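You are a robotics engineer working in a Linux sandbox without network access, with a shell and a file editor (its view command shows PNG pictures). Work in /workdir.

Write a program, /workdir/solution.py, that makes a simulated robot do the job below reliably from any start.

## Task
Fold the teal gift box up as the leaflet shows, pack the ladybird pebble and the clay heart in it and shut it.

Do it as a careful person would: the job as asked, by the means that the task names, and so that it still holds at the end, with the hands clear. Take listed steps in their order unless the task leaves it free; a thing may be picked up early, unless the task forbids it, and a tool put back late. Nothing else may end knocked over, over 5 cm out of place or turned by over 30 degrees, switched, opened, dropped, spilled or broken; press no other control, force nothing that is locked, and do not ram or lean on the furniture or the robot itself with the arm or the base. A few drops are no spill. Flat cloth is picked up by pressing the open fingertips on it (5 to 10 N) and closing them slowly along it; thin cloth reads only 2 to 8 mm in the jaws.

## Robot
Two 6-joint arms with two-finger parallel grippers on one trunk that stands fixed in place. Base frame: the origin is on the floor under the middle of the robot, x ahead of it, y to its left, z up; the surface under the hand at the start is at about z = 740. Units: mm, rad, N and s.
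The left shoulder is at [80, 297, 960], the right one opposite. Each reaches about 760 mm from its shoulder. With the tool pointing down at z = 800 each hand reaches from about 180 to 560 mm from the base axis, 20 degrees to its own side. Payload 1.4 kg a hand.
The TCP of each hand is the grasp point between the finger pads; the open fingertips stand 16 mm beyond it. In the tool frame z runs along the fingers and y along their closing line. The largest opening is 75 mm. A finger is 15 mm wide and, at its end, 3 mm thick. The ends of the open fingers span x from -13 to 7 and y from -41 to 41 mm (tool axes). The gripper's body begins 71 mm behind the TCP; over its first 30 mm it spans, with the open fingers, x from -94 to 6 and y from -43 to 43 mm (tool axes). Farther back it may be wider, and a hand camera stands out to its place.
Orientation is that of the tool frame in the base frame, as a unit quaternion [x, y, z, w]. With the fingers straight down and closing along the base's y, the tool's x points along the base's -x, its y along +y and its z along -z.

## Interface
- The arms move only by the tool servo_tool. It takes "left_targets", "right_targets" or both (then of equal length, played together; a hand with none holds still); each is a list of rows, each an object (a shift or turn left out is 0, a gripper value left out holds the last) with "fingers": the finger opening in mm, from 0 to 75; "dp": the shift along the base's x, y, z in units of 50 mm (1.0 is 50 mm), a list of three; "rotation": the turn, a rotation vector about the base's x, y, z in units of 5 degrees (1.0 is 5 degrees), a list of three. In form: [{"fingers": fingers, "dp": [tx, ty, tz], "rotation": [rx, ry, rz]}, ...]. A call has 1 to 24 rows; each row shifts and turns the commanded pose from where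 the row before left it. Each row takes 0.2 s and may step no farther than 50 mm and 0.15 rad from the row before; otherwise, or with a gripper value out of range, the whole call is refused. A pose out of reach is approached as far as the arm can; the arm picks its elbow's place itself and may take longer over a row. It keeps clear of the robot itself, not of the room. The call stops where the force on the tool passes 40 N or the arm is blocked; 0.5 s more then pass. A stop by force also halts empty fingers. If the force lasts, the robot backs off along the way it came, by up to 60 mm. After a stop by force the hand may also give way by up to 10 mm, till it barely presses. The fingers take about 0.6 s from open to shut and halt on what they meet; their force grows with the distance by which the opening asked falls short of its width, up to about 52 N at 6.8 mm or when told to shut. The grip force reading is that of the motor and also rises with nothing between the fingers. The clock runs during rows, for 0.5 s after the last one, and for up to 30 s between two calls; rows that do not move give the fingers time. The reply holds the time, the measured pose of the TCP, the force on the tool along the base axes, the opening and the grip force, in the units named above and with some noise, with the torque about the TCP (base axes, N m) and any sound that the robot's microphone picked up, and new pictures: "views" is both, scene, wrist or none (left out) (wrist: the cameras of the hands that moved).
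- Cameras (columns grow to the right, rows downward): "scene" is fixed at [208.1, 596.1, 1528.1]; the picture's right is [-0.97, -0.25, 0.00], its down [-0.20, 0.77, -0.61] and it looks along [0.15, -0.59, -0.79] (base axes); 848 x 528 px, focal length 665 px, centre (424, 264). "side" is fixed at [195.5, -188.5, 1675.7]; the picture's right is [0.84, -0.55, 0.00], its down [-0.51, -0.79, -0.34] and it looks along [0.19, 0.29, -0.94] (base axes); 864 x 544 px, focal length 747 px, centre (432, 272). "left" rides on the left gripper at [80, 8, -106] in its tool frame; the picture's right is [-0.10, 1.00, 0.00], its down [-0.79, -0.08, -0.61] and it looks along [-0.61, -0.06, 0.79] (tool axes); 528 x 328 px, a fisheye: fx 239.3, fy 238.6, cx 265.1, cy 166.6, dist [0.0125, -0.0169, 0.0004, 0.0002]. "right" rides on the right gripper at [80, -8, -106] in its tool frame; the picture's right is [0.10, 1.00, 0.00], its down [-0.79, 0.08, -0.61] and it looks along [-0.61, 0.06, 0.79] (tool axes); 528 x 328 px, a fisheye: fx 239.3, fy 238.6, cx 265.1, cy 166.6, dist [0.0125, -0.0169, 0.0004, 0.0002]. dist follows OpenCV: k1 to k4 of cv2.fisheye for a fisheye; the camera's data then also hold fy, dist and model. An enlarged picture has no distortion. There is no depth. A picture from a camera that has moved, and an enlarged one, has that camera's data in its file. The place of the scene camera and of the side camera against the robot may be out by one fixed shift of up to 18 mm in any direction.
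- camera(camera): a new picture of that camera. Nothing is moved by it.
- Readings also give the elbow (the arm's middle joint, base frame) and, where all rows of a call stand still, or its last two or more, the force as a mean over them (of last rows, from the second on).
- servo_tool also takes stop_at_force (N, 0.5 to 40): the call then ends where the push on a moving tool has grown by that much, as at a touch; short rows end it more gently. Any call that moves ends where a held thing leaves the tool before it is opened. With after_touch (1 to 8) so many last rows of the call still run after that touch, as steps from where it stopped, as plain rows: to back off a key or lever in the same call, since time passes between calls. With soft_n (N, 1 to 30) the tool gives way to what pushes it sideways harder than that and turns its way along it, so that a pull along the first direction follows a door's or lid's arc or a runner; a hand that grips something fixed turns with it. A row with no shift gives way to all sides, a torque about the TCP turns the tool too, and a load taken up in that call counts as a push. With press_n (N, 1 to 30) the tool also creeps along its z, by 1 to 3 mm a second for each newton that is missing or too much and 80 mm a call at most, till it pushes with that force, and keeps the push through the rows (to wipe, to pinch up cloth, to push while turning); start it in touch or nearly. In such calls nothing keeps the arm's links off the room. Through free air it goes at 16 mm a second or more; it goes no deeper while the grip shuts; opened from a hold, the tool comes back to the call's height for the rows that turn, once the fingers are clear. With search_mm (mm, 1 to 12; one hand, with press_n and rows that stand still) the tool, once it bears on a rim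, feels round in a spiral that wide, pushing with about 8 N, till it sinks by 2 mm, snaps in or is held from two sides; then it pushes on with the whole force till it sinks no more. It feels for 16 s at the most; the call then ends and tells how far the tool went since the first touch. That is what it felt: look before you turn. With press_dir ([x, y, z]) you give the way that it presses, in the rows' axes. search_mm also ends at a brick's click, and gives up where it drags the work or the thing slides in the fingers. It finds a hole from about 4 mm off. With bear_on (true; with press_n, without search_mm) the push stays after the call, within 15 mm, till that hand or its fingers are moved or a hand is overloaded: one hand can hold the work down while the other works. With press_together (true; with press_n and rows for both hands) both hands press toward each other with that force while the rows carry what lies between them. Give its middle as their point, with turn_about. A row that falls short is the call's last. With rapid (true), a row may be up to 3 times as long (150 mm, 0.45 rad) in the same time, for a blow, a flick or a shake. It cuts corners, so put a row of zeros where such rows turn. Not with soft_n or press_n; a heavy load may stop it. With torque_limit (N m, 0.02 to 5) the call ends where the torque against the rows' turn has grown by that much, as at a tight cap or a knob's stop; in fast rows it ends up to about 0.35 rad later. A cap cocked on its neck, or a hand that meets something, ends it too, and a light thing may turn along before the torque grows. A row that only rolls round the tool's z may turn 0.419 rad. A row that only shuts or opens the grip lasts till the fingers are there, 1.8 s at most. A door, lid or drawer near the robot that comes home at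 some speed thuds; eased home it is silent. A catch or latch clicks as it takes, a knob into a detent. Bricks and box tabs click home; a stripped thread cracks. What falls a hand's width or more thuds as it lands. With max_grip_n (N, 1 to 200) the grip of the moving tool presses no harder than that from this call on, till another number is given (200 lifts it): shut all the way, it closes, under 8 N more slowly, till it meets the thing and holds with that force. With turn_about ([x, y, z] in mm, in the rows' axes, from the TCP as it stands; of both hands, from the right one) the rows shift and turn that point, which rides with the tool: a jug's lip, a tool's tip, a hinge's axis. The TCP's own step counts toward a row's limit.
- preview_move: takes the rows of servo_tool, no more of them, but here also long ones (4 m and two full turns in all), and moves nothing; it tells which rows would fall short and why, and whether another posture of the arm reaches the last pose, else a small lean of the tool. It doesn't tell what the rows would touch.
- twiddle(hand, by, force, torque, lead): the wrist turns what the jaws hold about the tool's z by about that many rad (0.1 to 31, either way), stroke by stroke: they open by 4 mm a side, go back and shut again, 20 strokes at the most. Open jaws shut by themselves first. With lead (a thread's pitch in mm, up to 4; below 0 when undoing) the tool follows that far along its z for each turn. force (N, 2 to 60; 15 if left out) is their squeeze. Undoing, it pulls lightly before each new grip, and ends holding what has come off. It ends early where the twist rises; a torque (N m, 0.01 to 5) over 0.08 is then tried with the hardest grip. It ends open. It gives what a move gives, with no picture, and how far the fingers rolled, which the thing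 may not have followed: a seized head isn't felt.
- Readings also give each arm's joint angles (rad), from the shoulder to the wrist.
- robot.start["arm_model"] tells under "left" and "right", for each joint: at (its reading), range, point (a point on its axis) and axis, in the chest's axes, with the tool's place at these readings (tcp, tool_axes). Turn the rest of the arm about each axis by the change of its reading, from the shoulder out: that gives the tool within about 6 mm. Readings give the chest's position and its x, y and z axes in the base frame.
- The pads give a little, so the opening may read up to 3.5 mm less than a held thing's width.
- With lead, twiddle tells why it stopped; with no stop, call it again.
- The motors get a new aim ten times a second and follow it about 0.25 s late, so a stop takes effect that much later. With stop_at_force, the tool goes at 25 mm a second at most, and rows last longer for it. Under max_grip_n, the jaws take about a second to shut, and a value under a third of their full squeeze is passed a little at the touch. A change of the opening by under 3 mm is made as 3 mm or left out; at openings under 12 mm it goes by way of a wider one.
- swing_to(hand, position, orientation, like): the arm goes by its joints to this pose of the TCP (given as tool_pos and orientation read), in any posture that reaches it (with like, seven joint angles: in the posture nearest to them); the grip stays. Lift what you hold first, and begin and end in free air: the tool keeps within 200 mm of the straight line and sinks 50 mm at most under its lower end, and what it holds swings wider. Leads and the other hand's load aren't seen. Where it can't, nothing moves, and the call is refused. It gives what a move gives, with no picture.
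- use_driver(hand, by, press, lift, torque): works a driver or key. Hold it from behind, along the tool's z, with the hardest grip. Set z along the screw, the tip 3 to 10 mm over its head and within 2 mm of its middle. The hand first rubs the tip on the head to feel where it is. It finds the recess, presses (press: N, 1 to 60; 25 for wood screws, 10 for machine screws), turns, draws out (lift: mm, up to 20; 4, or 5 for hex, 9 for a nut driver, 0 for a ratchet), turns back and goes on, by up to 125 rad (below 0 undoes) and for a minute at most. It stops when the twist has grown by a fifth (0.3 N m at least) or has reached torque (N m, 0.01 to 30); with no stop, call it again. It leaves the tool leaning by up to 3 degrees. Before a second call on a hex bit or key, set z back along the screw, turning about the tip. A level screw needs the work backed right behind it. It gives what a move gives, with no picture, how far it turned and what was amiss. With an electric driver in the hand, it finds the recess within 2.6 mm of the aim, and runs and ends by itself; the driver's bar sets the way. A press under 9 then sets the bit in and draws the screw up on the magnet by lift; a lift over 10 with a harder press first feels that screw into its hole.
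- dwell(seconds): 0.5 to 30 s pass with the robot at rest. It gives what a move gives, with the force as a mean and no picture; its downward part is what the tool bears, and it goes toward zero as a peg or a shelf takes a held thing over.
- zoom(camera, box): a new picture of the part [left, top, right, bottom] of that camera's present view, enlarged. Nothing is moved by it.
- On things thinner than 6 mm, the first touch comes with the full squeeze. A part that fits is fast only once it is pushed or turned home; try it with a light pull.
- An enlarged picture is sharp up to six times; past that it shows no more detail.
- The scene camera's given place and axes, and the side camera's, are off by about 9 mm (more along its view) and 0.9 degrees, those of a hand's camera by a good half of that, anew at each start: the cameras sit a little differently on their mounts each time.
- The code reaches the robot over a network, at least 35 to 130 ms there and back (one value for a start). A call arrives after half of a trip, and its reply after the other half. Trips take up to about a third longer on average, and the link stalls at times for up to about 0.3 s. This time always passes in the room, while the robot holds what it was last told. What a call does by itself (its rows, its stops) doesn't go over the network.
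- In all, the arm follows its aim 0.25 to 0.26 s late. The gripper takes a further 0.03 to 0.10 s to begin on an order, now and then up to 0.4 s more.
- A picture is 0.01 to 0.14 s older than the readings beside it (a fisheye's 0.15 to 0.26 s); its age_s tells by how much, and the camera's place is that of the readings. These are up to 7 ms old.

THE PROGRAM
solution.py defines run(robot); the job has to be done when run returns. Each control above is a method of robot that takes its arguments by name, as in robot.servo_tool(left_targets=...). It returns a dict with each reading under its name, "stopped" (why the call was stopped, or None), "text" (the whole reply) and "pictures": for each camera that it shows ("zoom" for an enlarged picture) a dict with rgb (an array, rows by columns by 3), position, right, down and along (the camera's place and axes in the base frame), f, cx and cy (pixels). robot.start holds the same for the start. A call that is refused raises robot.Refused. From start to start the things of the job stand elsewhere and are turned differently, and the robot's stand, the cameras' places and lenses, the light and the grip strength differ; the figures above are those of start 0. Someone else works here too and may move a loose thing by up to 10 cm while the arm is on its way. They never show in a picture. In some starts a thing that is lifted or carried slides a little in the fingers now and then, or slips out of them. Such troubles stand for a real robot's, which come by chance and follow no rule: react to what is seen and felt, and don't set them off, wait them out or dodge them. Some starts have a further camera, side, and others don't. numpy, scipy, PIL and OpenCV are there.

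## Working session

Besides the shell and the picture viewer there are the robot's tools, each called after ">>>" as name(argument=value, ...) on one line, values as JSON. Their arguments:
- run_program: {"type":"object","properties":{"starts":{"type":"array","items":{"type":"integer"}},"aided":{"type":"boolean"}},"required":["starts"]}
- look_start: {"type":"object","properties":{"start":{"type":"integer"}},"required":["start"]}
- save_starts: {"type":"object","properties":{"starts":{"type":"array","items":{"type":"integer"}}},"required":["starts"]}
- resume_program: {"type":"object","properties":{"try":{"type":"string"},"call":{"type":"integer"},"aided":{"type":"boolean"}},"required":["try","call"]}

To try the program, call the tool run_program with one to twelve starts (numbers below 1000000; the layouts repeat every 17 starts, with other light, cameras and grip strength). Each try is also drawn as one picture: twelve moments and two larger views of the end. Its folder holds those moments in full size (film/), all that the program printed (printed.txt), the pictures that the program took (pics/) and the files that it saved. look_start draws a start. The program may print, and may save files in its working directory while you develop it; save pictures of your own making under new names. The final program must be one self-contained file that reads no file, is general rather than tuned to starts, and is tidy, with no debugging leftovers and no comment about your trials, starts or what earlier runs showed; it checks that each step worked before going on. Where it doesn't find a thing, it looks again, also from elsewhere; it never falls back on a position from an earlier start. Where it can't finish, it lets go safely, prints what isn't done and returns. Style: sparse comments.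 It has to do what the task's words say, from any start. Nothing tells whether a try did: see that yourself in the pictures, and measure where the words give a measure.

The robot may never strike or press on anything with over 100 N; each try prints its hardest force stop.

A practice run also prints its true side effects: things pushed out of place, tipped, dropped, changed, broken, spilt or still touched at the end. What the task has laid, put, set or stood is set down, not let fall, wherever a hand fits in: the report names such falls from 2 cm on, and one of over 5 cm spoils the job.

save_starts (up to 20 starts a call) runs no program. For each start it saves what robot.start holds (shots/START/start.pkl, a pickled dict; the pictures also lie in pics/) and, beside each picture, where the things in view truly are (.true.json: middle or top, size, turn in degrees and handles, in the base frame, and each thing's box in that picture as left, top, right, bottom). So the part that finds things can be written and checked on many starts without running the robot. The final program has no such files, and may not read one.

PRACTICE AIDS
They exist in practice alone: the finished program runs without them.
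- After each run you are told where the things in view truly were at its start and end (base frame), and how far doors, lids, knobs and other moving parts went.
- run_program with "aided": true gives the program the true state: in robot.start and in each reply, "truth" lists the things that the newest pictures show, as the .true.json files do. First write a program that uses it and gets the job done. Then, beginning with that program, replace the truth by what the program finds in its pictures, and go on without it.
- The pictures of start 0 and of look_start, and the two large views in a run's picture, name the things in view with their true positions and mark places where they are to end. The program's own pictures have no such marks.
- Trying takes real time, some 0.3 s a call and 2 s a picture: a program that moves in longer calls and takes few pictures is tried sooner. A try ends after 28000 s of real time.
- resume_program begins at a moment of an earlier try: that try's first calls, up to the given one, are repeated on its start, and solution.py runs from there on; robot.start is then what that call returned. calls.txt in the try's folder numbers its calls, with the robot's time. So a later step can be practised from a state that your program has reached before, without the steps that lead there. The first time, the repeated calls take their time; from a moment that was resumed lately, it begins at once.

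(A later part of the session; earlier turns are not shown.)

```bash
cd /workdir && cat src/e_job.py
```

```text
WALLS = ("front", "back")
SIDE_SPOTS = [(side * 128, 0) for side in NAME]
LOW_SPOTS = SIDE_SPOTS + [(side * x, y) for side in NAME for x, y in ((180, -10), (180, 34), (100, -78), (40, -85))]
SPOTS = LOW_SPOTS + [(side * x, y) for side in NAME for x, y in ((100, 78), (98, 163), (30, 232))]
EAR_WAYS = {
    "back": (((1, -0.25, 1), FRONTWARD), ((0.7, -0.75, 1), (-0.8, -1, 0))),
    "front": (((0.7, -0.3, 1), OUTWARD), ((0.7, 0.05, 1), OUTWARD)),
}


class Folder(Eyes):
    """The single moves that slide and fold the card."""

    def stroke(self, change, spots):
        """Finds two spots and ways to hold the hands for sliding the blank by change."""
        places = [on_table(*self.place + s * change) for s in steps(0, 1, 1 / max(2, norm(change[:2]) / 14 + abs(change[2]) / 6))]
        tracks = [np.array([apply(B, [*spot, CARD + 1]) for B in places]) for spot in spots]
        tracks = [t for t in tracks if t[:, 0].min() > max(self.table.near_edge + 15, 250)]
        start = self.place

        @cache
        def way(side, i):
            for wrist, camera in (((-0.1, -0.45 * side, 1), (-0.3, -side, 0)), ((-0.35, -0.3 * side, 1), (-1, -0.7 * side, 0)), ((0.1, -0.7 * side, 1), (0.2, -side, 0))):
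                path, fits = [tool(p, wrist, camera) for p in tracks[i]], True
                for s in (0, 1, 0.5):
                    q = self.arms[side].posture(shifted(path[int(s * (len(path) - 1))], 0, 0, 25)) if fits else None
                    self.place = start + s * change
                    fits = q is not None and self.room(side, [q], alone=True).min() > 12
                self.place = start
                if fits:
                    return [inv(self.box) @ T for T in path]

        strain = lambda side, i: np.max(norm(tracks[i][:, :2] - (420, -170 * side), axis=1)) ** 2
        pairs = [(l, r) for l, r in product(range(len(tracks)), repeat=2) if (tracks[l] - tracks[r])[:, 1].min() > 130 and norm(tracks[l][0] - tracks[r][0]) > 190]
        for l, r in sorted(pairs, key=lambda p: strain(-1, p[0]) + strain(1, p[1])):
            if way(-1, l) and way(1, r):
                return {-1: way(-1, l), 1: way(1, r)}

    def slide(self, goal, spots):
        """Presses both hands' tips on the flat card and slides it toward goal."""
        turn = wrap(goal[2] - self.place[2])
        for parts in range(int(abs(turn) / 70) + 1, 9):
            change = turned(goal, self.place[2] + turn / parts) - self.place
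            paths = self.stroke(change, spots)
            if paths:
                break
        else:
            raise Trouble("the blank lies out of reach")
        press = np.array([0, 0, -7.0])
        for side, p in paths.items():
            self.swing(side, shifted(p[0], 0, 0, 30), 0)
        self.move({side: [shifted(p[0], 0, 0, 8), p[0], (p[0], press)] for side, p in paths.items()}, step=15)
        for side, p in paths.items():
            ways = [unit((B - A)[:3, 3]) for A, B in zip(p, p[1:])]
            p = [(shifted(T, *4 * way), press + 3.2 * way) for T, way in zip(p[1:], ways)]
            paths[side] = p + [p[-1], p[-1][0], shifted(p[-1][0], 0, 0, 12), shifted(p[-1][0], 0, 0, 30)]
        self.move(paths)
        self.place = self.place + change

    def rest(self, *sides):
        for side in sides or NAME:
            self.visit(side, ((240, -20, 150), (0.45, -0.1, 1), FRONTWARD), 0)
            if side in self.adrift:
                self.resync(side)

    def hold(self, side, spot, opening, wrist, force=26):
        """Pins the card down with parted fingertips, so that it can't turn either."""
        T, self.holder = tool((*spot, CARD + 2), wrist, OUTWARD, side), side
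        if not self.arms[side].load.any():
            self.swing(side, shifted(backed(T, 15), 0, 0, 20), opening)
            self.go(side, shifted(T, 0, 0, 8), T, (T, -force * UP), step=15)

    def let_go(self, side):
        T = self.aim(side)
        self.go(side, T, shifted(backed(T, 15), 0, 0, 20))

    def back_out(self, side):
        """Opens the fingers and draws them out of whatever they are in, leaning away from the other arm."""
        T = self.aim(side)
        T = turn_about(T[:3, 3], self.box[0, :3], 8 * side) @ T
        self.go(side, *[(T, (0, 0, 0), 75 if self.arms[side].opening > 5 else 20)] * 4, max_grip_n=200)
        T = shifted(backed(T, 45), 0, 0, 18)
        self.go(side, T, shifted(T, 0, 0, max(20, 120 - T[2, 3])))

    def prise(self, side, name, edge, by, lean=0, gap=4.0, skew=0):
        """One finger presses the card down behind the crease, the other grips the flap's cut edge, and the hand rolls."""
        panel = PANELS[name]
        camera = side * OUTWARD if panel.out[1] else FRONTWARD
        edge = np.array([*edge, CARD])
        upright = tool(edge + 5.5 * sin(lean) * UP, cos(lean) * UP + sin(lean) * camera, camera)

        def rolled(a, span, at_heel, at_edge, push=0, gap=0):
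            heel = edge - (span - gap - 3) * panel.out
            T = turn_about(heel, panel.axis, a - 2.4) @ turn_about(edge, UP, skew) @ shifted(upright, *(gap - span / 2) * panel.out)
            return T, np.r_[-(at_heel + at_edge) * UP - push * panel.out, np.cross(heel - T[:3, 3], (at_edge - at_heel) * UP)]

        T, load = rolled(0, 75, 20, 6, gap=gap)
        self.swing(side, shifted(T, 0, 0, 25), 75)
        self.go(side, shifted(T, 0, 0, 6), T, (T, load), step=10)
        span = 74 - gap
        self.go(side, *[(*rolled(0, span, 23, 4, 3), 0)] * 5, max_grip_n=14)
        with suppress(Trouble):
            for a in steps(6, by, 6):
                self.go(side, *[(*rolled(b, span - b / 10, 28, -3, 4), 0) for b in (a - 4, a - 2, a)], max_grip_n=16)
                self.show("prise", side)
                if self.arms[side].opening < 50:
                    break
            self.wait(1.5)
        self.snap("prise", side)
        T, load = self.aim(side), rolled(a, span, 25, -3, 3)[1]
        self.go(side, (T, load / 2, 75), (T, load / 4), T, shifted(backed(T, 15), 0, 0, 20), max_grip_n=200)

    def wall_path(self, name, point, wrist, end, forces, bite, openings=(0, 0)):
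        """A finger hooks the card's edge at point and then follows its outer face round the wall's hinge."""
        out = PANELS[name].out
        way = lambda a: cos(a) * out + sin(a) * UP
        origin, radius = PANELS[name].hinge + point[0] * OUTWARD, abs(point[1]) - 49
        T, start, path = tool((0, 0, 0), wrist, OUTWARD), self.angles[name], []
        slant = np.degrees(np.arctan2(wrist[2], wrist @ out))
        for a in steps(start, end, min(6, 800 / radius)):
            finger, opening = max(a, slant), round(np.interp(a, (60, 110), openings) / 5) * 5
            tip = origin + radius * way(a) - bite * way(finger) + np.interp(a - slant, (0, 90), (0 if opening else 4, 1.5)) * way(finger - 90)
            tip[2] = max(tip[2], 4)
            tip += T[:3, 1] * np.sign(T[:3, 1] @ way(slant + 90)) * opening / 2
            path.append((shifted(T, *tip), np.interp(a, (start, start + 20, 100), (0, *forces)) * way(finger + 85), opening))
        return shifted(path[0][0], *8 * out), path

    def swing_wall(self, *how):
        before, path = self.wall_path(*how)
        self.swing(1, backed(before, 35), path[0][2])
        self.go(1, before, *path)
        self.wait(8)
        self.snap("wall")
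        back = [T for T, *_ in path[:-13:-1]]
        self.go(1, *back, backed(back[-1], 40))

    def ear_path(self, side, wall):
        """A fingertip takes the ear round low down, where the push has little leverage on the wall."""
        name, sign = (wall + " ear", side), PANELS[wall].out[1]
        first, last = (tool((0, 0, 0), *way, side) for way in EAR_WAYS[wall])
        path = []
        for a in steps(self.angles[name] - 15, 162, 10):
            lean = min(self.angles[wall], 78) + np.interp(a, (-15, 15, 90, 150), (0, 10, 2, -6))
            T = blend(first, last, np.interp(a, (15, 125), (0, 1)))
            ear = folded({wall: lean, name: a})[name]
            push = ear[:3, 2]
            tip = apply(ear, (side * 114, sign * 63, 0)) - push * (np.abs(push @ T[:3, :2]) @ (5.5, 2.7))
            path.append((shifted(T, *tip), push * np.interp(a - self.angles[name], (0, 20, 70), (0, 3, 1.8))))
        return path

    def fold_ear(self, side, wall):
        path = self.ear_path(side, wall)
        self.swing(side, shifted(backed(path[0][0], 30), *16 * PANELS[wall].out), 0)
        self.go(side, shifted(path[0][0], *10 * PANELS[wall].out), *path, step=12)
        self.wait(4)
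        self.snap("ear", side)
        back = [T for T, _ in path[:-11:-1]]
        self.go(side, *back, backed(back[-1], 30))

    def first_roll(self, side):
        """One finger stands the side flap up and takes its edge round over the ears."""
        names = list(flap(side, 0, 0, 0))
        start = np.array([self.angles[name] for name in names])
        bite = np.interp(start[1:].sum(), (25, 70), (12, 45))
        for outer in [start[0], *steps(start[0] + 8, 84, 8)]:
            angles = np.r_[outer, start[1:] + 9 * (outer > start[0])]
            edge, slant = apply(folded(dict(zip(names, angles)))[names[2]], (side * 210.7, 6, 0)), max(angles.sum(), 55)
            x, z = side * edge[0] - bite * cos(slant) + 3 * sin(slant), max(edge[2] - bite * sin(slant) - 3 * cos(slant), 5)
            yield x, 6 + outer / 5, z, 55, 34 + outer / 12, np.interp(outer, (40, 84), (0, 56)), *1.6 * (outer > start[0]) * np.array([-sin(slant), cos(slant)])
        yield from [(46, 26, 88, 62, 42, 64, -1.5, -1), (38, 32, 68, 64, 44, 64, 0, -2), (38, 32, 60, 66, 45, 54, 0, -2)]

    def second_roll(self, side):
        """A side flap that has sprung back is stood up by its outer face."""
        for outer in steps(self.angles["outer", side] - 6, 90, 7):
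            slant, opening = np.interp(outer, (44, 90), (35, 60)), np.interp(outer, (44, 90), (62, 50))
            yield 86 + 44 * cos(outer) - opening * sin(slant), 26, 44 * sin(outer) + opening * cos(slant), slant, 42, opening, -1.5, 0

    def roll_path(self, side):
        """The leading finger turns the inner wall down into the tray, while the other backs the outer wall."""
        outer, top, inner = (self.angles[name] for name in flap(side, 0, 0, 0))
        keys = self.second_roll(side) if outer > 30 and top + inner > 60 else self.first_roll(side)
        path = []
        for x, y, z, slant, lean, opening, *push in [*keys, (41, 32, 46, 70, 45, 50, 0, -2), (50, 32, 28, 80, 46, 38, 0, -1), (60, 32, 18, 90, 46, 28, 0, 0)]:
            middle = x + opening / 2 * sin(slant), y, z - opening / 2 * cos(slant)
            T = tool(middle, (cos(slant), -sin(lean) / cos(lean), sin(slant)), FRONTWARD, side)
            path.append((T, (side * push[0], 0, push[1]), opening))
        return path

    def brace(self, side, walls, bias=0):
        """The fingers' slanted backs bear on the ears' edges and draw them in, which stands the long walls up."""
        def spots(s, x):
            frames = folded({**self.angles, **{wall: self.angles[wall] * (1 - s) + 91 * s for wall in walls}})
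            return np.array([apply(frames[wall + " ear", side], (side * x, (166.5 - 0.6 * x) * PANELS[wall].out[1], 1.5)) for wall in walls])

        x, path = min(range(109, 120), key=lambda x: abs(np.ptp(spots(0, x)[:, 1]) - 78)), []
        shy = 0.3 * ("front" not in walls)  # keeps clear of the lid's wing
        hand = tool((0, 0, 0), (sin(48), 0.1 - shy, cos(48)), (0, -shy, 1), side) @ frame([15.7, 0, 13])
        for s in [*steps(0, 1, 0.15), 1, 1]:
            path.append((shifted(hand, *spots(s, x).mean(0) + (0, bias, 0)), -(5 + 4 * s) * len(walls) * UP, np.clip(np.ptp(spots(s, x)[:, 1]) - 3, 0, 75)))
        self.holder = side
        self.swing(side, shifted(path[0][0], 0, 0, 25), path[0][2])
        self.go(side, shifted(path[0][0], 0, 0, 6), path[0][0], *path, step=10)

    def steady(self, side, force, y=-9, lean=52):
        """Takes hold of a finished side wall, leaning out of the tuck flap's way."""
        T, self.holder = tool((79.6, y, 43), (0, -sin(lean), cos(lean)), FRONTWARD, side), side
        self.swing(side, shifted(T, 0, -12, 42), 30)
        self.go(side, T, T, step=15)
        self.grip(side, 0, 25)
        self.go(side, (T, (0, 0, -force)))

    def drag(self, side, place):
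        """Moves the tray by a finished side wall."""
        self.steady(side, 0, *(15, 35) if self.angles["tuck"] < 20 else ())
        T = inv(self.box) @ on_table(*place) @ self.aim(side)
        self.go(side, T, T, step=12)
        self.place = np.array(place, float)
        self.release(side)

    def release(self, side):
        T = self.aim(side)
        self.go(side, T, T)
        self.grip(side, 30)
        self.go(side, shifted(T, 0, -5, 15), shifted(T, 0, -15, 48), step=15)

    def roll(self, side):
        path = self.roll_path(side)
        before = shifted(path[0][0], 14 * side, 0, 0)
        self.swing(side, backed(before, 30), path[0][2])
        self.go(side, before, *path, step=10)
        self.show("roll", side); self.snap("roll", side, -side)
        if self.arms[side].opening > 42:
            raise Trouble("the side wall jammed")

    def latch(self, side):
        """The palm presses the rolled wall's ridge while the jaws rock its foot across the slot, till the tab clicks."""
        def astride(tilt, force=0, opening=None):
            T = tool((76 + 85 * tilt, 32, 13 if force else 18), (-tilt, -sin(46), cos(46)), FRONTWARD, side)
            return T, np.r_[-force * UP, np.cross(85 * T[:3, 2], force * UP)], opening

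        def check():
            if self.pose(side)[2, 3] > 38:
                raise Trouble("the jaws don't straddle the side wall")

        hold = self.pose(-side), -0.8 * self.arms[-side].load[2]
        if self.aim(side)[2, 3] > 60:
            self.swing(side, shifted(astride(0.05)[0], 0, 0, 62), 26)
            self.go(side, astride(0.05), step=12)
            self.show("astride", side)
            check()
        self.go(side, *[astride(0.05, 0, 20)] * 3, *[astride(0.08, 0, 12)] * 4)
        tilts = (self.arms[side].opening - 7) / 65 + steps(0.015, -0.06, 0.0035)
        for force in (23, 26, 26, 28, 28, 30, 30, 32, 32, 33):
            if side in self.latched:
                break
            try:
                self.go(side, *[astride(tilts[0], f) for f in steps(5, force, 3)], *[astride(tilt, force) for tilt in tilts])
            except Trouble:
                self.go(side, astride(0.03, 5))
                self.press(-side, *hold)
            self.show("latch", side); self.snap("latch", -side)
            check()
            tilts = tilts[::-1]
        self.go(side, *[astride(0.03, f) for f in (*steps(12, 25, 3), *[25] * 6)])
        self.go(side, astride(0.02), *[astride(0.02, 0, 38)] * 3, shifted(astride(0.02)[0], 0, -8, 80))

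    def bend_tuck(self, side, end=107):
        """Pinches the tuck flap and tips it forward; the upper finger takes it a little farther. Bent much more, it wouldn't hold the lid."""
        def hand(tuck, force=0):
            follow = np.interp(tuck, (0, 84, 150), (0, 84, 60))
            opening = 3 + 34 * sin(tuck - follow)
            T = folded({**self.angles, "lid": -3, "tuck": tuck})["tuck"] @ turn_about(np.array([0, 246, 0]), OUTWARD, follow - tuck)
            pinch = np.interp(tuck, (65, 84), (1, 0))
            push = np.array([0, 0.3 + 0.15 * pinch, pinch - 1, 33 * pinch, 0, 0])
            return T @ tool((32, 246, opening / 2), (sin(40), cos(40), 0), OUTWARD, side), force * push, opening if tuck > 84 else None

        path = [hand(a, 6) for a in steps(max(self.angles["tuck"], 7), 84, 3)]
        T = path[0][0]
        self.swing(side, backed(T, 38), 36)
        self.go(side, T, T, step=20)
        self.grip(side, 0, 30)
        self.follow(side, path)
        self.go(side, *[hand(a, 3) for a in steps(90, end, 4)])
        for force in steps(3, 8, 0.7):
            self.go(side, *[hand(end, force)] * 2)
            self.show("tuck1", side)
            if (self.pose(side) - self.aim(side))[2, 3] < 4:
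                break
        self.wait(3)
        self.show("tuck", side); self.snap("tuck", side)
        T = hand(end)[0]
        self.go(side, T, (shifted(T, 0, 0, 15), (0, 0, 0), 25), shifted(backed(T, 55), 0, 0, 10), step=12)

    def fold_wing(self, side, end):
        """One finger takes the wing round, then the jaws squeeze it against the lid."""
        lid = folded(self.angles)["lid"]

        def hand(a, opening):
            return lid @ tool((74 + 33 * cos(a), 146, 34 * sin(a) - 3 * cos(a) - opening / 2), (sin(72), cos(72), 0), OUTWARD, side)

        push = lambda a: np.interp(a, (0, 25, 110, 140), (0, 2.8, 2.8, 0)) * np.array([-side * sin(a), -cos(a), 0])
        path = [(hand(a, opening), push(a), opening) for a in steps(self.angles["wing", side], end, 10) for opening in [np.interp(a, (100, 170), (55, 8))]]
        self.swing(side, shifted(backed(path[0][0], 25), 0, 20, 0), 55)
        self.go(side, shifted(path[0][0], 0, 10, 0), *path, step=12)
        self.wait(4)
        self.show("wing", side); self.snap("wing", side, -side)
        back = [(T, (0, 0, 0), opening) for T, _, opening in path[:-10:-1]]
        self.go(side, *back, backed(back[-1][0], 45))

    def lean_on(self, side):
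        """Sets the parted fingertips on a side wall's outer corner, clear of the lid's way."""
        T, self.holder = tool((80.5, -10, 59.5), (sin(48), -0.1, cos(48)), FRONTWARD, side), side
        self.swing(side, backed(T, 35), 12)
        self.go(side, shifted(T, 3 * side, 0, 8), shifted(T, 2 * side, 0, 0), (T, (0, 0, -6)), (T, (-3 * side, 0, -18)), step=10)

    def shut(self, side, seconds):
        """One fingertip curls the tuck flap in while the other brings the lid down."""
        def hand(heel, lean, opening):
            return tool(heel - opening / 2 * np.array([0, cos(lean), sin(lean)]), (0.5, -sin(lean), cos(lean)), OUTWARD, side)

        start, tuck, path, press = min(self.angles["lid"], 65), self.angles["tuck"], [], []
        for lid, curl in [*product([start], steps(tuck, 112, 8)), *product(steps(start, 69, 4)[1:], [112])]:
            frames = folded({**self.angles, "lid": lid, "tuck": curl + np.interp(lid, (55, 69), (0, 5))})
            lean = np.interp(lid, (25, 69), (10, 30)) + (112 - curl) / 7
            front = apply(frames["tuck"], (0, 240, -0.5))
            opening = apply(inv(frames["lid"]), front)[2] / cos(lid - lean) + max(0, 108 - curl) / 2.8
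            heel = front + opening * np.array([0, cos(lean), sin(lean)])
            push = frames["lid"][:3, :3] @ (0, -np.interp(curl - tuck, (0, 45), (1, 2.8)), np.interp(lid - start, (0, 8, 50), (0, 1.8, 2.8)))
            path.append((hand(heel, lean, opening), push, opening))
        for lid in steps(69, 93, 1):
            lean, wide = np.interp(lid, (69, 73), (30, -2)), np.interp(lid, (69, 71, 74), (opening, opening + 5, 75))
            press.append((hand(apply(turn_about(np.array([0, 49, 62.5]), OUTWARD, lid - 69), heel), lean, wide), (0, 0, -4), wide))
        if start > 62:  # the tuck flap is in already
            path, press = press[5:6], press[6:]
        self.swing(side, shifted(path[0][0], 0, 0, 30), path[0][2])
        self.go(side, shifted(path[0][0], 0, 0, 6), step=12)
        if self.follow(side, path) < 14:
            self.show("shut", side); self.snap("shut", side, -side)
            self.go(side, *press, (press[-1][0], (0, 0, -12)))
            self.wait(seconds)
            self.show("shut", side); self.snap("shut", side, -side)
        T = self.aim(side)
        self.go(side, T, (shifted(T, 0, 0, 50), (0, 0, 0), 75), shifted(press[-1][0], 10 * side, 25, 115))
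```

```bash
cd /workdir && cat src/f_job.py src/g_run.py; cat final.py build.sh; cat dev/x3.py
```

```text
class Job(Folder):
    """The steps in their order, each one checked and tried again where need be."""

    attempt = 0
    outcomes = ()  # the hinge angles that the move under way may leave, likeliest first

    def ensure(self, done, action, *arguments, tries=4):
        why = "it didn't work out"
        for attempt in range(tries):
            try:
                if done():
                    return
                self.attempt, self.outcomes = attempt, ()
                action(*arguments)
            except Trouble as trouble:
                why = trouble
                print("trouble:", trouble)
                self.recover()
        if not done():
            raise Trouble(why)

    def clear_hands(self):
        """The hand that holds the box leaves last, unless it is in the other one's way."""
        clear = set()
        for careful, side in product((True, True, True, False), (-self.holder, self.holder)):
            if side not in clear:
                with suppress(Trouble):
                    if careful and self.aim(side)[2, 3] < 140:
                        self.back_out(side)
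                    self.rest(side)
                    clear.add(side)

    def recover(self):
        self.clear_hands()
        with suppress(Trouble):
            self.look({name: angle for name, angle in self.angles.items() if angle > 3}, *self.outcomes)

    def plan_places(self):
        """Where the back wall is raised, with the lid still flat, and where the rest is folded."""
        def squeeze(angles, place, room):
            return 6 * max(0, room - self.table.margin(corners(angles, place)).min(), self.table.near_edge + 65 - place[0])

        places = [STATION + (x, y, 0) for x, y in product(range(-120, 61, 10), range(-80, 81, 10))]
        self.station = min(places, key=lambda p: norm((p - STATION - (20, 0, 0)) * (5, 1, 0)) + squeeze({"back": 90}, p, 60))
        self.station = self.station + (0, 0, self.station[1] / 9)  # keeps the wrists off their stops
        yaws = steps(self.place[2], STATION[2], 15)
        self.outset = min((p for p in places if p[0] + 0.4 * p[1] < 372), key=lambda p: norm(p - self.station) + max(squeeze({}, turned(p, yaw), 20) for yaw in yaws))

    def leeway(self, P):
        """How far these points lie from where the card and the hands will pass."""
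        places = [*np.linspace(self.place, self.outset, 5), self.station] + [turned(self.outset, yaw) for yaw in steps(self.place[2], STATION[2], 10)]
        card = np.concatenate([dots({}, place) for place in places])[:, :2]
        x, y, _ = np.abs(apply(inv(on_table(*self.station)), np.c_[P, 0 * P[:, 0]]) + (0, 65, 0)).T
        return np.minimum(KDTree(card).query(P)[0] - 12, np.maximum(x - 310, y - 85))

    def parking(self, item, free):
        P = Table.GRID[::2, ::2, :2].reshape(-1, 2)
        side = -1 if item.place[1] > 0 else 1
        P = P[(P[:, 0] > max(self.table.near_edge + 50, 290)) & (norm(P - self.arms[side].point[0, :2], axis=1) < 540)]
        merit = np.minimum(np.minimum(free(P), self.table.margin(P) + 25), 62) - 0.02 * norm(P - (470, -300 * side), axis=1)
        return P[merit.argmax()]

    def grasps(self, item, leans):
        near = -1 if item.place[1] > 0 else 1
        for side, (x, y, turn), lean in product((near, -near), item.grips, leans):
            hand = tool((-2 * sin(lean), 0, 6), (sin(lean), 0, cos(lean)), OUTWARD)
            poses = [on_table(*item.place) @ frame((x, y, 0), rot(np.radians(turn + flip) * UP)) @ hand for flip in (0, 180)]
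            for T in sorted(poses, key=lambda T: T[:2, 0] @ (1, side)):
                if self.roomy(side, [T, shifted(T, 0, 0, 50)], 66):
                    yield side, lean, T

    def carry(self, item, side, start, end, height):
        """Picks the item up and sets it down again; poses are in the robot's frame."""
        arm, start, end = self.arms[side], inv(self.box) @ start, inv(self.box) @ end
        self.rest(-side)
        self.swing(side, shifted(start, 0, 0, 45), 66)
        self.follow(side, [(start, (0, 0, -1))] * 6)
        self.grip(side, 0, 24)
        if not 33 < arm.opening < 52:
            raise Trouble(f"the {item.name} wasn't caught")
        self.go(side, shifted(start, 0, 0, 25), step=12, carrying=True)
        item.place = np.r_[(self.box @ end)[:2, 3], 0]
        self.swing(side, backed(end, height), carrying=True)
        self.go(side, backed(end, 6), end, (end, (0, 0, -2)), step=10, carrying=True)
        self.show("carry", side); self.snap("carry", side)
        self.go(side, *[(end, (0, 0, 0), arm.opening + 11)] * 4, backed(end, height), step=12, max_grip_n=200)

    def out_of_way(self, item):
        self.find(item)
        return self.leeway(item.place[None, :2])[0] > 40

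    def park(self, item, free):
        x, y = self.parking(item, free)
        for (side, lean, T), turn in product(list(self.grasps(item, (0, 20, 32, 43))), (150, 120, 90, 60)):
            camera = np.array([cos(turn), -side * sin(turn), 0])
            end = tool((x, y, T[2, 3]), cos(lean) * UP + sin(lean) * camera, camera)
            if self.roomy(side, [end, backed(end, 40)], 66):
                return self.carry(item, side, T, end, 30)
        raise Trouble(f"the {item.name} is out of reach")

    def pack(self, item, slot):
        self.find(item)
        for side, lean, T in self.grasps(item, (32, 22)):
            return self.carry(item, side, T, self.box @ tool((26 * slot, 2, 9 + (32 - lean) / 3), (0, -sin(32), cos(32)), FRONTWARD), 85)
        self.park(item, lambda P: norm(P - self.place[:2], axis=1) - 160)

    def packed(self, item):
        """Looks into the tray for an item that ought to lie there."""
        if item.place is None or (np.abs(apply(inv(self.box), item.place)[:2]) > (76, 49)).any():
            return False
        side = min(NAME, key=lambda side: abs(self.aim(side)[0, 3]))
        self.swing(side, tool((-20, -25, 130), (0.35, -0.2, 1), OUTWARD, side), 0)
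        self.look()
        floor = apply(self.box, list(product(range(-72, 73, 2), range(-46, 47, 2), [14])))
        view = self.view(side, floor)
        self.snap("inside", side); self.note(item.name, 4 * sample(np.uint8(item.colour(view.rgb)), view.project(floor), 0).sum())
        return sample(np.uint8(item.colour(view.rgb)), view.project(floor), 0).sum() > 100

    def lies_at(self, goal, tolerance):
        return norm((self.place - goal)[:2] * (1, 0.7)) < tolerance and abs(wrap(self.place[2] - goal[2])) < tolerance / 3

    def bring(self, goal, spots, tolerance, tries=10):
        def push():
            miss = np.r_[goal[:2] - self.place[:2], wrap(goal[2] - self.place[2])]
            level = turned(goal, self.place[2])
            cramped = abs(miss[2]) > 25 and norm(level - self.place) > 35 and self.table.margin(apply(self.box, PIVOT))[0] < 235
            self.clear_hands()
            if self.locked(1):
                self.drag(-1 if self.locked(-1) and miss[2] > 8 else 1, goal)
            else:
                self.slide(level if cramped else goal + np.clip(0.2 * miss, -8, 8) * (1, 1, 0.4), spots)
            self.rest()
            self.look(spread=(40, 40, 18))

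        self.ensure(lambda: self.lies_at(goal, tolerance), push, tries=tries)

    def centre(self):
        with suppress(Trouble):
            self.bring(self.station, SIDE_SPOTS, 14, 2)

    def raise_back(self):
        self.hold(-1, (165, 18), 40, (0.75, 0, 1), 20)
        if self.angles["back"] < 6:
            self.prise(1, "back", (95, 107), 33, gap=3.5, skew=-5)
            self.rest(1)
            self.look({"back": 12})
        if self.angles["back"] > 5:
            self.outcomes = {"back": 77, "lid": 0, ("wing", 1): 0}, {"back": 40}, {}
            self.swing_wall("back", (80, 195), (0.8, -0.1, 1), 138, (1.5, 1.2), 12)
            self.rest(1)
            self.look(*self.outcomes)

    def raise_front(self):
        self.centre()
        if self.angles["front"] < 7:
            self.prise(1, "front", (50, -110), 28 + 3 * self.attempt)
            self.rest(1)
            self.look({"front": 12})
        if self.angles["front"] > 6:
            self.hold(-1, (42, 23), 24, (0.5, -0.12, 1))
            self.outcomes = {"front": 75}, {}
            self.swing_wall("front", (42, -110), (0.8, -0.25, 1), 132, (6, 3.5), 10, (75, 35))
            self.let_go(-1)
            self.rest()
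            self.look(*self.outcomes)

    def lift(self, side):
        return apply(folded(self.angles)["inner", side], (side * 210.7, 0, 0))[2]

    def lift_flap(self, side):
        self.prise(side, ("inner", side), (side * 210.7, -25), 42, 12, (5, 7, 3.5, 8)[self.attempt])
        self.rest(side)
        self.look({("inner", side): 16})

    def turn_ear(self, side, wall):
        self.centre()
        self.hold(-side, (35, -2), 38, (0.6, -0.03, 1))
        ear = wall + " ear", side
        self.outcomes = {wall: min(self.angles[wall], 64), ear: 97}, {ear: 45}, {}
        self.fold_ear(side, wall)
        self.rest(side)
        self.look(*self.outcomes)

    def stand_walls(self, side):
        for wall in WALLS:
            if self.angles[wall] < 69:
                self.brace(side, [wall])
                self.let_go(side)
        bias = -1.4
        for least in (85, 84, 81, 78):
            self.rest(side)
            self.look(dict.fromkeys(WALLS, 73))
            self.brace(side, WALLS, bias)
            self.bear(side, 18)
            self.look(dict.fromkeys(WALLS, 88), {})
            if min(self.angles[wall] for wall in WALLS) > least:
                return
            bias += 0.08 * (self.angles["front"] - self.angles["back"])
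            self.let_go(side)
        raise Trouble("the long walls don't stand")

    def lock_side(self, side):
        self.centre()
        self.ensure(lambda: self.locked(side) or self.lift(side) > 7, self.lift_flap, side)
        if self.locked(-side):
            self.steady(-side, 6, -5)
            self.bear(-side, 6)
            self.look()
        else:
            self.stand_walls(-side)
        self.latching, self.outcomes = side, self.roll_outcomes(side)
        if not self.locked(side):
            self.latched.discard(side)
            self.roll(side)
        self.latch(side)
        if self.locked(-side):
            self.release(-side)
        else:
            self.let_go(-side)

    def stays_locked(self, side):
        """Looks along the side wall, from where it shows if it has sprung back."""
        self.rest(-side)
        self.swing(side, tool((85, -15, 130), (0, -0.5, 1), FRONTWARD, side), 0)
        self.look(*self.roll_outcomes(side))
        self.rest(side)
        return self.locked(side)

    def roll_outcomes(self, side):
        home = {"front": 89, "back": 89, ("front ear", side): 90, ("back ear", side): 90, **flap(side, 90, 88, 91)}
        walls = {} if self.locked(-side) else dict.fromkeys(WALLS, 70)
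        return home, *[{**walls, **flap(side, *angles)} for angles in ((50, 30, 75), (50, 0, 78), (45, 5, 25), (10, 5, 80), (0, 0, 20))]

    def locked(self, side):
        outer, top, inner = (self.angles[name] for name in flap(side, 0, 0, 0))
        return outer > 82 and top + inner > 165

    def hold_tray(self, side):
        if not self.arms[side].load.any():
            self.centre()
            self.steady(side, 15)
            self.look()

    def turn_tuck(self):
        self.hold_tray(-1)
        self.outcomes = {"lid": 0, "tuck": 70}, {"tuck": 100}, {"tuck": 30}, {}
        self.bend_tuck(1)
        self.rest(1)
        self.look(*self.outcomes)

    def turn_wing(self, side):
        self.hold_tray(-side)
        self.outcomes = {"lid": 0, ("wing", side): 94}, {("wing", side): 50}, {}
        self.fold_wing(side, 165 + 2.5 * self.attempt)
        self.rest(side)
        self.look(*self.outcomes)

    def shut_lid(self):
        if self.attempt and self.angles["lid"] < 25:
            self.centre()
            self.fold_lid()
        self.lean_on(-1)
        self.look()
        self.outcomes = {"lid": 91, "tuck": 89}, {"lid": 50, "tuck": 70}, {"lid": 10, "tuck": 70, ("wing", -1): 90, ("wing", 1): 90}
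        self.shut(1, 8 + 6 * self.attempt)
        self.let_go(-1)
        self.rest()
        self.look(*self.outcomes)

    def prepare(self):
        self.ensure(lambda: self.table, self.survey, tries=3)
        self.plan_places()
        self.mark("survey")
        for item in self.items.values():
            with suppress(Trouble):
                self.ensure(lambda: self.out_of_way(item), self.park, item, self.leeway, tries=2)
        self.rest()
        self.look()
        self.mark("parked")
        self.bring(self.outset, SPOTS, 20)

    def raise_walls(self):
        self.ensure(lambda: self.angles["back"] > 62, self.raise_back)
        self.let_go(-1)
        self.rest()
        self.look({"back": 77})
        self.mark("back")
        self.bring(self.station, LOW_SPOTS, 10)
        self.mark("station")
        for side in NAME:
            self.ensure(lambda: self.lift(side) > 8, self.lift_flap, side)
        self.mark("flaps")
        self.ensure(lambda: self.angles["front"] > 62, self.raise_front)

    def turn_ears(self):
        for side in (1, -1):
            for wall in WALLS[::-1]:
                self.ensure(lambda: self.angles[wall + " ear", side] > 72, self.turn_ear, side, wall)
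            self.let_go(-side)
            self.rest()
            self.look({wall: self.angles[wall] for wall in WALLS})

    def lock_sides(self):
        for side in (1, -1, 1):  # the first wall is pressed home again once the tray is square
            self.latching = None
            self.ensure(lambda: self.latching and self.stays_locked(side), self.lock_side, side)
            self.mark("lock" + NAME[side] + str(len(self.latched)))

    def pack_items(self):
        self.centre()
        for slot, item in self.items.items():
            self.ensure(lambda: self.packed(item), self.pack, item, slot, tries=6)
        self.rest()
        self.look()

    def fold_lid(self):
        self.ensure(lambda: self.angles["tuck"] > 52, self.turn_tuck, tries=6)
        for side in (1, -1):
            self.ensure(lambda: self.angles["wing", side] > 88, self.turn_wing, side)
            self.release(-side)
            self.rest()
            self.look()

    def close(self):
        self.ensure(lambda: self.angles["lid"] > 86, self.shut_lid)

    STEPS = {
        prepare: "laying the blank ready", raise_walls: "raising the front and back walls", turn_ears: "folding the ears in",
        lock_sides: "locking the side walls", pack_items: "packing the pebble and the heart", fold_lid: "folding the lid's flaps", close: "shutting the lid",
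    }


def run(robot):
    job, undone = Job(robot), dict(Job.STEPS)
    try:
        for step in Job.STEPS:
            step(job)
            del undone[step]
    except (Trouble, robot.Refused) as trouble:
        print(f"Stopped because {trouble}. Not done: {', '.join(undone.values())}.")
        with suppress(robot.Refused):
            job.clear_hands()
import glob,re,ast
s=''.join(open(f).read() for f in sorted(glob.glob('src/*.py')))
s=re.sub(r'(?m)^ *(self\.(show|snap|mark|note)\(|print\("trouble:"|self\.shade = ).*\n','',s)
assert not re.search(r'self\.(show|snap|mark|note)\(',s); ast.parse(s); open('solution.py','w').write(s); print(s.count('\n'),'lines')
#!/bin/bash
cat src/*.py dev/dbg.py "$@" > solution.py; python3 -c "import ast;ast.parse(open('solution.py').read())"
def main(j): chain(j)
```

```bash
cd /workdir && for s in 63 67 69 70; do echo == $s; ls runs/135_start$s | head -20 | tr '\n' ' '; echo; grep -n -i -E "trouble|MARK|stopp" runs/135_start$s/out.txt | cut -c1-160; done; cat dev/dbg.py | head -80
```

```text
== 63
cal80.pkl calls.txt film film.png log.pkl looks.pkl mark_back.txt mark_close.txt mark_flaps.txt mark_fold_lid.txt mark_lock_sides.txt mark_lockleft2.txt mark_lockright1.txt mark_lockright2.txt mark_pack_items.txt mark_parked.txt mark_prepare.txt mark_raise_walls.txt mark_station.txt mark_survey.txt 
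4:MARK survey 82 t=114 cpu=11
18:MARK parked 124 t=187 cpu=14
20:MARK prepare 136 t=210 cpu=14
32:MARK back 173 t=282 cpu=16
35:MARK station 197 t=328 cpu=17
54:MARK flaps 233 t=381 cpu=18
61:  >> 244 stopped in row 3 (right hand): the force on the tool passed its limit at 40 N (the readings are from after the stop); the commanded pose is now the 
62:trouble: a move was cut short (stopped in row 3 (right hand): the force on the tool passed its limit at 40 N (the readings are from after the stop); the comm
74:MARK raise_walls 285 t=482 cpu=20
87:MARK turn_ears 354 t=631 cpu=26
92:  >> 378 stopped in row 6 (right hand): the held thing left the tool; the commanded pose is now the measured one
94:  >> 380 stopped in row 10 (right hand): the force on the tool passed its limit at 64 N (the readings are from after the stop); the commanded pose is now the
105:MARK lockright1 401 t=716 cpu=30
109:  >> 416 stopped in row 6 (left hand): the held thing left the tool; the commanded pose is now the measured one
114:MARK lockleft2 434 t=780 cpu=33
118:MARK lockright2 459 t=826 cpu=36
119:MARK lock_sides 459 t=826 cpu=36
138:MARK pack_items 523 t=927 cpu=39
163:MARK fold_lid 603 t=1065 cpu=44
179:MARK close 636 t=1122 cpu=46
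== 67
cal80.pkl calls.txt film film.png log.pkl looks.pkl mark_back.txt mark_close.txt mark_flaps.txt mark_fold_lid.txt mark_lock_sides.txt mark_lockleft2.txt mark_lockright1.txt mark_lockright2.txt mark_pack_items.txt mark_parked.txt mark_prepare.txt mark_raise_walls.txt mark_station.txt mark_survey.txt 
4:MARK survey 82 t=110 cpu=12
18:MARK parked 124 t=187 cpu=14
24:MARK prepare 184 t=303 cpu=18
36:MARK back 221 t=373 cpu=19
38:MARK station 233 t=394 cpu=20
57:MARK flaps 269 t=447 cpu=21
67:MARK raise_walls 299 t=513 cpu=22
78:MARK turn_ears 357 t=636 cpu=27
85:  >> 406 stopped in row 18 (right hand): the held thing left the tool; the commanded pose is now the measured one
88:  >> 410 stopped in row 2 (right hand): the held thing left the tool; the commanded pose is now the measured one
89:  >> 411 stopped in row 8 (right hand): the held thing left the tool; the commanded pose is now the measured one
90:  >> 413 stopped in row 17 (right hand): the held thing left the tool; the commanded pose is now the measured one
91:  >> 414 stopped in row 17 (right hand): the force on the tool passed its limit at 40 N (the readings are from after the stop); the commanded pose is now the
103:  >> 427 stopped in row 23 (right hand): the held thing left the tool; the commanded pose is now the measured one
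108:  >> 433 stopped in row 4 (right hand): the force on the tool passed its limit at 40 N (the readings are from after the stop); the commanded pose is now the
123:  >> 450 stopped in row 7 (right hand): the force on the tool passed its limit at 44 N (the readings are from after the stop); the commanded pose is now the
134:MARK lockright1 471 t=830 cpu=33
139:  >> 502 stopped in row 2 (left hand): the held thing left the tool; the commanded pose is now the measured one
140:  >> 503 stopped in row 8 (left hand): the held thing left the tool; the commanded pose is now the measured one
141:  >> 505 stopped in row 16 (left hand): the held thing left the tool; the commanded pose is now the measured one
146:MARK lockleft2 521 t=914 cpu=37
149:  >> 533 stopped in row 7 (right hand): the held thing left the tool; the commanded pose is now the measured one
151:MARK lockright2 548 t=962 cpu=40
152:MARK lock_sides 548 t=962 cpu=40
171:MARK pack_items 612 t=1059 cpu=43
195:MARK fold_lid 690 t=1186 cpu=48
211:MARK close 723 t=1244 cpu=50
== 69
cal80.pkl calls.txt film film.png log.pkl looks.pkl mark_back.txt mark_close.txt mark_flaps.txt mark_fold_lid.txt mark_lock_sides.txt mark_lockleft2.txt mark_lockright1.txt mark_lockright2.txt mark_pack_items.txt mark_parked.txt mark_prepare.txt mark_raise_walls.txt mark_station.txt mark_survey.txt 
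4:MARK survey 82 t=107 cpu=10
8:MARK parked 96 t=134 cpu=11
11:MARK prepare 120 t=178 cpu=13
23:MARK back 157 t=248 cpu=14
25:MARK station 169 t=269 cpu=15
44:MARK flaps 205 t=322 cpu=16
54:MARK raise_walls 235 t=387 cpu=17
65:MARK turn_ears 294 t=509 cpu=22
74:  >> 346 stopped in row 3 (right hand): the held thing left the tool; the commanded pose is now the measured one
75:  >> 348 stopped in row 19 (right hand): the held thing left the tool; the commanded pose is now the measured one
78:  >> 352 stopped in row 6 (right hand): the force on the tool passed its limit at 40 N (the readings are from after the stop); the commanded pose is now the 
79:  >> 353 stopped in row 2 (right hand): the held thing left the tool; the commanded pose is now the measured one
91:  >> 366 stopped in row 15 (right hand): the force on the tool passed its limit at 40 N (the readings are from after the stop); the commanded pose is now the
106:  >> 382 stopped in row 5 (right hand): the held thing left the tool; the commanded pose is now the measured one
108:MARK lockright1 394 t=678 cpu=28
112:  >> 409 stopped in row 6 (left hand): the held thing left the tool; the commanded pose is now the measured one
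113:  >> 412 stopped in row 7 (left hand): the held thing left the tool; the commanded pose is now the measured one
119:  >> 418 stopped in row 23 (left hand): the held thing left the tool; the commanded pose is now the measured one
123:MARK lockleft2 434 t=756 cpu=31
126:  >> 447 stopped in row 4 (right hand): the held thing left the tool; the commanded pose is now the measured one
128:MARK lockright2 461 t=803 cpu=34
129:MARK lock_sides 461 t=803 cpu=35
147:MARK pack_items 511 t=879 cpu=38
171:MARK fold_lid 589 t=1004 cpu=42
187:MARK close 622 t=1060 cpu=45
== 70
cal80.pkl calls.txt film film.png log.pkl looks.pkl mark_back.txt mark_close.txt mark_flaps.txt mark_fold_lid.txt mark_lock_sides.txt mark_lockleft2.txt mark_lockright1.txt mark_lockright2.txt mark_pack_items.txt mark_parked.txt mark_prepare.txt mark_raise_walls.txt mark_station.txt mark_survey.txt 
4:MARK survey 82 t=108 cpu=11
18:MARK parked 125 t=187 cpu=14
20:MARK prepare 137 t=209 cpu=15
32:MARK back 174 t=280 cpu=16
35:MARK station 198 t=323 cpu=17
54:MARK flaps 234 t=375 cpu=19
64:MARK raise_walls 264 t=440 cpu=20
75:MARK turn_ears 323 t=563 cpu=25
80:  >> 347 stopped in row 3 (right hand): the held thing left the tool; the commanded pose is now the measured one
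81:  >> 349 stopped in row 17 (right hand): the held thing left the tool; the commanded pose is now the measured one
87:  >> 355 stopped in row 20 (right hand): the held thing left the tool; the commanded pose is now the measured one
91:MARK lockright1 369 t=660 cpu=29
95:  >> 384 stopped in row 7 (left hand): the held thing left the tool; the commanded pose is now the measured one
98:  >> 389 stopped in row 24 (left hand): the force on the tool passed its limit at 40 N (the readings are from after the stop); the commanded pose is now the 
108:MARK lockleft2 411 t=742 cpu=32
112:MARK lockright2 436 t=787 cpu=35
113:MARK lock_sides 436 t=787 cpu=35
131:MARK pack_items 484 t=862 cpu=37
158:MARK fold_lid 566 t=993 cpu=43
174:MARK close 599 t=1048 cpu=45


import pickle, builtins, traceback, zlib, base64, time, sys
np.set_printoptions(precision=1, suppress=True, linewidth=200)
_out=open('out.txt','w')
def print(*a): builtins.print(*a,file=_out,flush=True)
TN={'front wall':'front','back wall':'back','lid':'lid','tuck flap':'tuck'}
for _s,_n in NAME.items():
    for _a,_b in (('front ear','front ear'),('back ear','back ear'),('lid wing','wing'),('outer wall','outer'),('wall top','top'),('inner wall','inner')): TN[f'{_n} {_a}']=(_b,_s)
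def short(k): return k if isinstance(k,str) else ''.join(w[0] for w in k[0].split())+'?RL'[k[1]]
def fmt(A): return ' '.join(f'{short(k)}={v:.0f}' for k,v in A.items() if abs(v)>1.5)
class Spy:
    def __init__(s,robot):
        s.r=robot; s.start=robot.start; s.Refused=robot.Refused; s.n=globals().get('N0',0); s.truth={}; s.log=[]; s.moved=0; s.t=0; s.note(robot.start)
    def note(s,r):
        for t in r.get('truth',[]): s.truth[t['name'].replace('teal gift box ','')]=dict(t,n=s.n)
    def fresh(s): return {k:t for k,t in s.truth.items() if t['n']>=s.moved}
    def true_angles(s): return {TN[k]:s.fresh()[k]['now'] for k in TN if k in s.fresh()}
    def __getattr__(s,name):
        def f(**kw):
            r=getattr(s.r,name)(**kw); s.n+=1
            if 'left_tool_pos' in r: s.moved=s.n; s.t=r['time']; s.last=r
            s.note(r)
            s.log.append(dict(n=s.n,name=name,r={k:v for k,v in r.items() if k!='pictures'}))
            for l in r['text'].split('\n'):
                if not l.startswith(('left_','right_','time','chest','left joints','right joints','taken','stops so far')) and 'times; it has' not in l and l.strip(): print('  >>',s.n,l[:200])
            return r
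        return f
class Debug:
    trace=0
    def go(s,side,*path,**kw):
        if not s.trace or len(path)<8: return super().go(side,*path,**kw)
        for k in range(0,len(path),s.trace):
            super().go(side,*path[k:k+s.trace],**dict(kw,views='wrist')); T,G=s.pose(side),s.aim(side); b=s.robot.truth['teal gift box']
            s.save(s.robot.last['pictures'][NAME[side]],'tr')
            print('  ',s.robot.n,k+s.trace,T[:3,3].round(),'e',(T-G)[:3,3].round(),np.degrees(rotvec(T[:3,:3]@G[:3,:3].T)).round(),'F',(s.box[:3,:3].T@s.robot.last[NAME[side]+'_wrist_force']).round(),'o',s.arms[side].opening,'g',s.robot.last[NAME[side]+'_gripper_force'],b['centre'],b['yaw'],fmt(s.robot.true_angles()))
    def show(s,tag,*sides):
        for h in sides:
            T,G=s.pose(h),s.aim(h)
            print('   #',s.robot.n,tag,'?RL'[h],'p',T[:3,3],'err',(T-G)[:3,3],'F',s.box[:3,:3].T@s.robot.last[NAME[h]+'_wrist_force'],'o',s.arms[h].opening,'g',s.robot.last[NAME[h]+'_gripper_force'])
    def save(s,p,tag): cv2.imwrite(f'p{s.robot.n:03d}_{tag}.jpg',p['rgb'][...,::-1])
    def snap(s,tag,*cams,at=(0,20,60),w=520,quiet=False):
        for cam in cams or ('scene',):
            if cam in NAME: s.save(s.robot.camera(camera=NAME[cam])['pictures'][NAME[cam]],tag); continue
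            if not hasattr(s,'_c'+cam): setattr(s,'_c'+cam,s.robot.camera(camera=cam)['pictures'][cam])
            c=getattr(s,'_c'+cam); d=apply(s.box,at)-c['position']; z=d@c['along']
            u=d@c['right']/z*c['f']+c['cx']; v=d@c['down']/z*c['f']+c['cy']; k=w/2*c['f']/z
            s.save(s.robot.zoom(camera=cam,box=[int(max(0,u-k)),int(max(0,v-k*.63)),int(min(u+k,c['rgb'].shape[1])),int(min(v+k*.63,c['rgb'].shape[0]))])['pictures']['zoom'],tag)
        b=s.robot.truth.get('teal gift box')
        if b and not quiet: print(s.robot.n,' ',tag,b['centre'],b['yaw'],b['tilt'],fmt({k:v for k,v in s.robot.true_angles().items() if abs(v-s.angles[k])>1.5}))
    def note(s,*a): print(s.robot.n,*a)
    def mark(s,tag):
        st=dict(job={k:getattr(s,k,None) for k in ('place','angles','station','outset','G','bearing','latched')},table=vars(s.table),items={h:i.place for h,i in s.items.items()},
                arms={h:{k:getattr(a,k) for k in ('errors','command','aim_q','load','lead','mount')} for h,a in s.arms.items()},
                start=dict(arm_model=s.robot.start['arm_model'],pictures={n:dict(s.robot.start['pictures'][n],rgb=0*s.robot.start['pictures'][n]['rgb']) for n in NAME.values()}))
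        open(f'mark_{tag}.txt','w').write(f'\nSTATE={base64.b64encode(zlib.compress(pickle.dumps(st)))!r}\nN0={s.robot.n}\n'); print('MARK',tag,s.robot.n,f't={s.robot.t:.0f} cpu={time.process_time():.0f}')
    def restore(s,st):
        vars(s).update(st['job']); s.table=Table.__new__(Table); vars(s.table).update(st['table'])
        for h in NAME: vars(s.arms[h]).update(st['arms'][h]); s.items[h].place=st['items'][h]
RAW=[]; LOOKS=[]
class View(View):
    def __init__(s,picture,pose,balls,gain=1):
        RAW.append((dict(picture,gain=gain,rgb=cv2.imencode('.jpg',picture['rgb'][...,::-1],[1,96,7,0x111111])[1]),pose,balls)); super().__init__(picture,pose,balls,gain)
class Oracle(Debug,Job):
    cheat=False; patience=6
    def recover(s):
        s.patience-=1
        if s.patience<0: raise KeyboardInterrupt
        super().recover()
    def mine(s,x,y,yaw):
        T=s.G@on_table(x,y,yaw); return np.array([*T[:2,3],wrap(np.degrees(np.arctan2(T[1,0],T[0,0]))+90)-90])
    def true_place(s):
        t=s.robot.fresh(); b=s.robot.truth['teal gift box']
        F=folded({**s.angles,**s.robot.true_angles()}); P=[[0,0]]; Q=[b['centre'][:2]]
        for k,n in TN.items():
            if k in t and (isinstance(n,str) or n[0] in('outer','top','inner')): P.append(apply(F[n],PANELS[n].hinge)[:2]); Q.append(t[k]['pivot'][:2])
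        P,Q=np.array(P)@[1,1j],np.array(Q)@[1,1j]; z=np.sum((Q-Q.mean())*np.conj(P-P.mean()))+3000*np.exp(1j*np.radians(b['yaw'])); z/=abs(z); c=Q.mean()-z*P.mean()
        return np.array([c.real,c.imag,np.degrees(np.angle(z))] if np.abs(c+z*P-Q).max()<2 else [*b['centre'][:2],b['yaw']])
    def calibrate(s,shots):
        pickle.dump((RAW[-len(shots):],[(a.name,q) for a,q,_ in shots]),open(f'cal{s.robot.n}.pkl','wb'))
```

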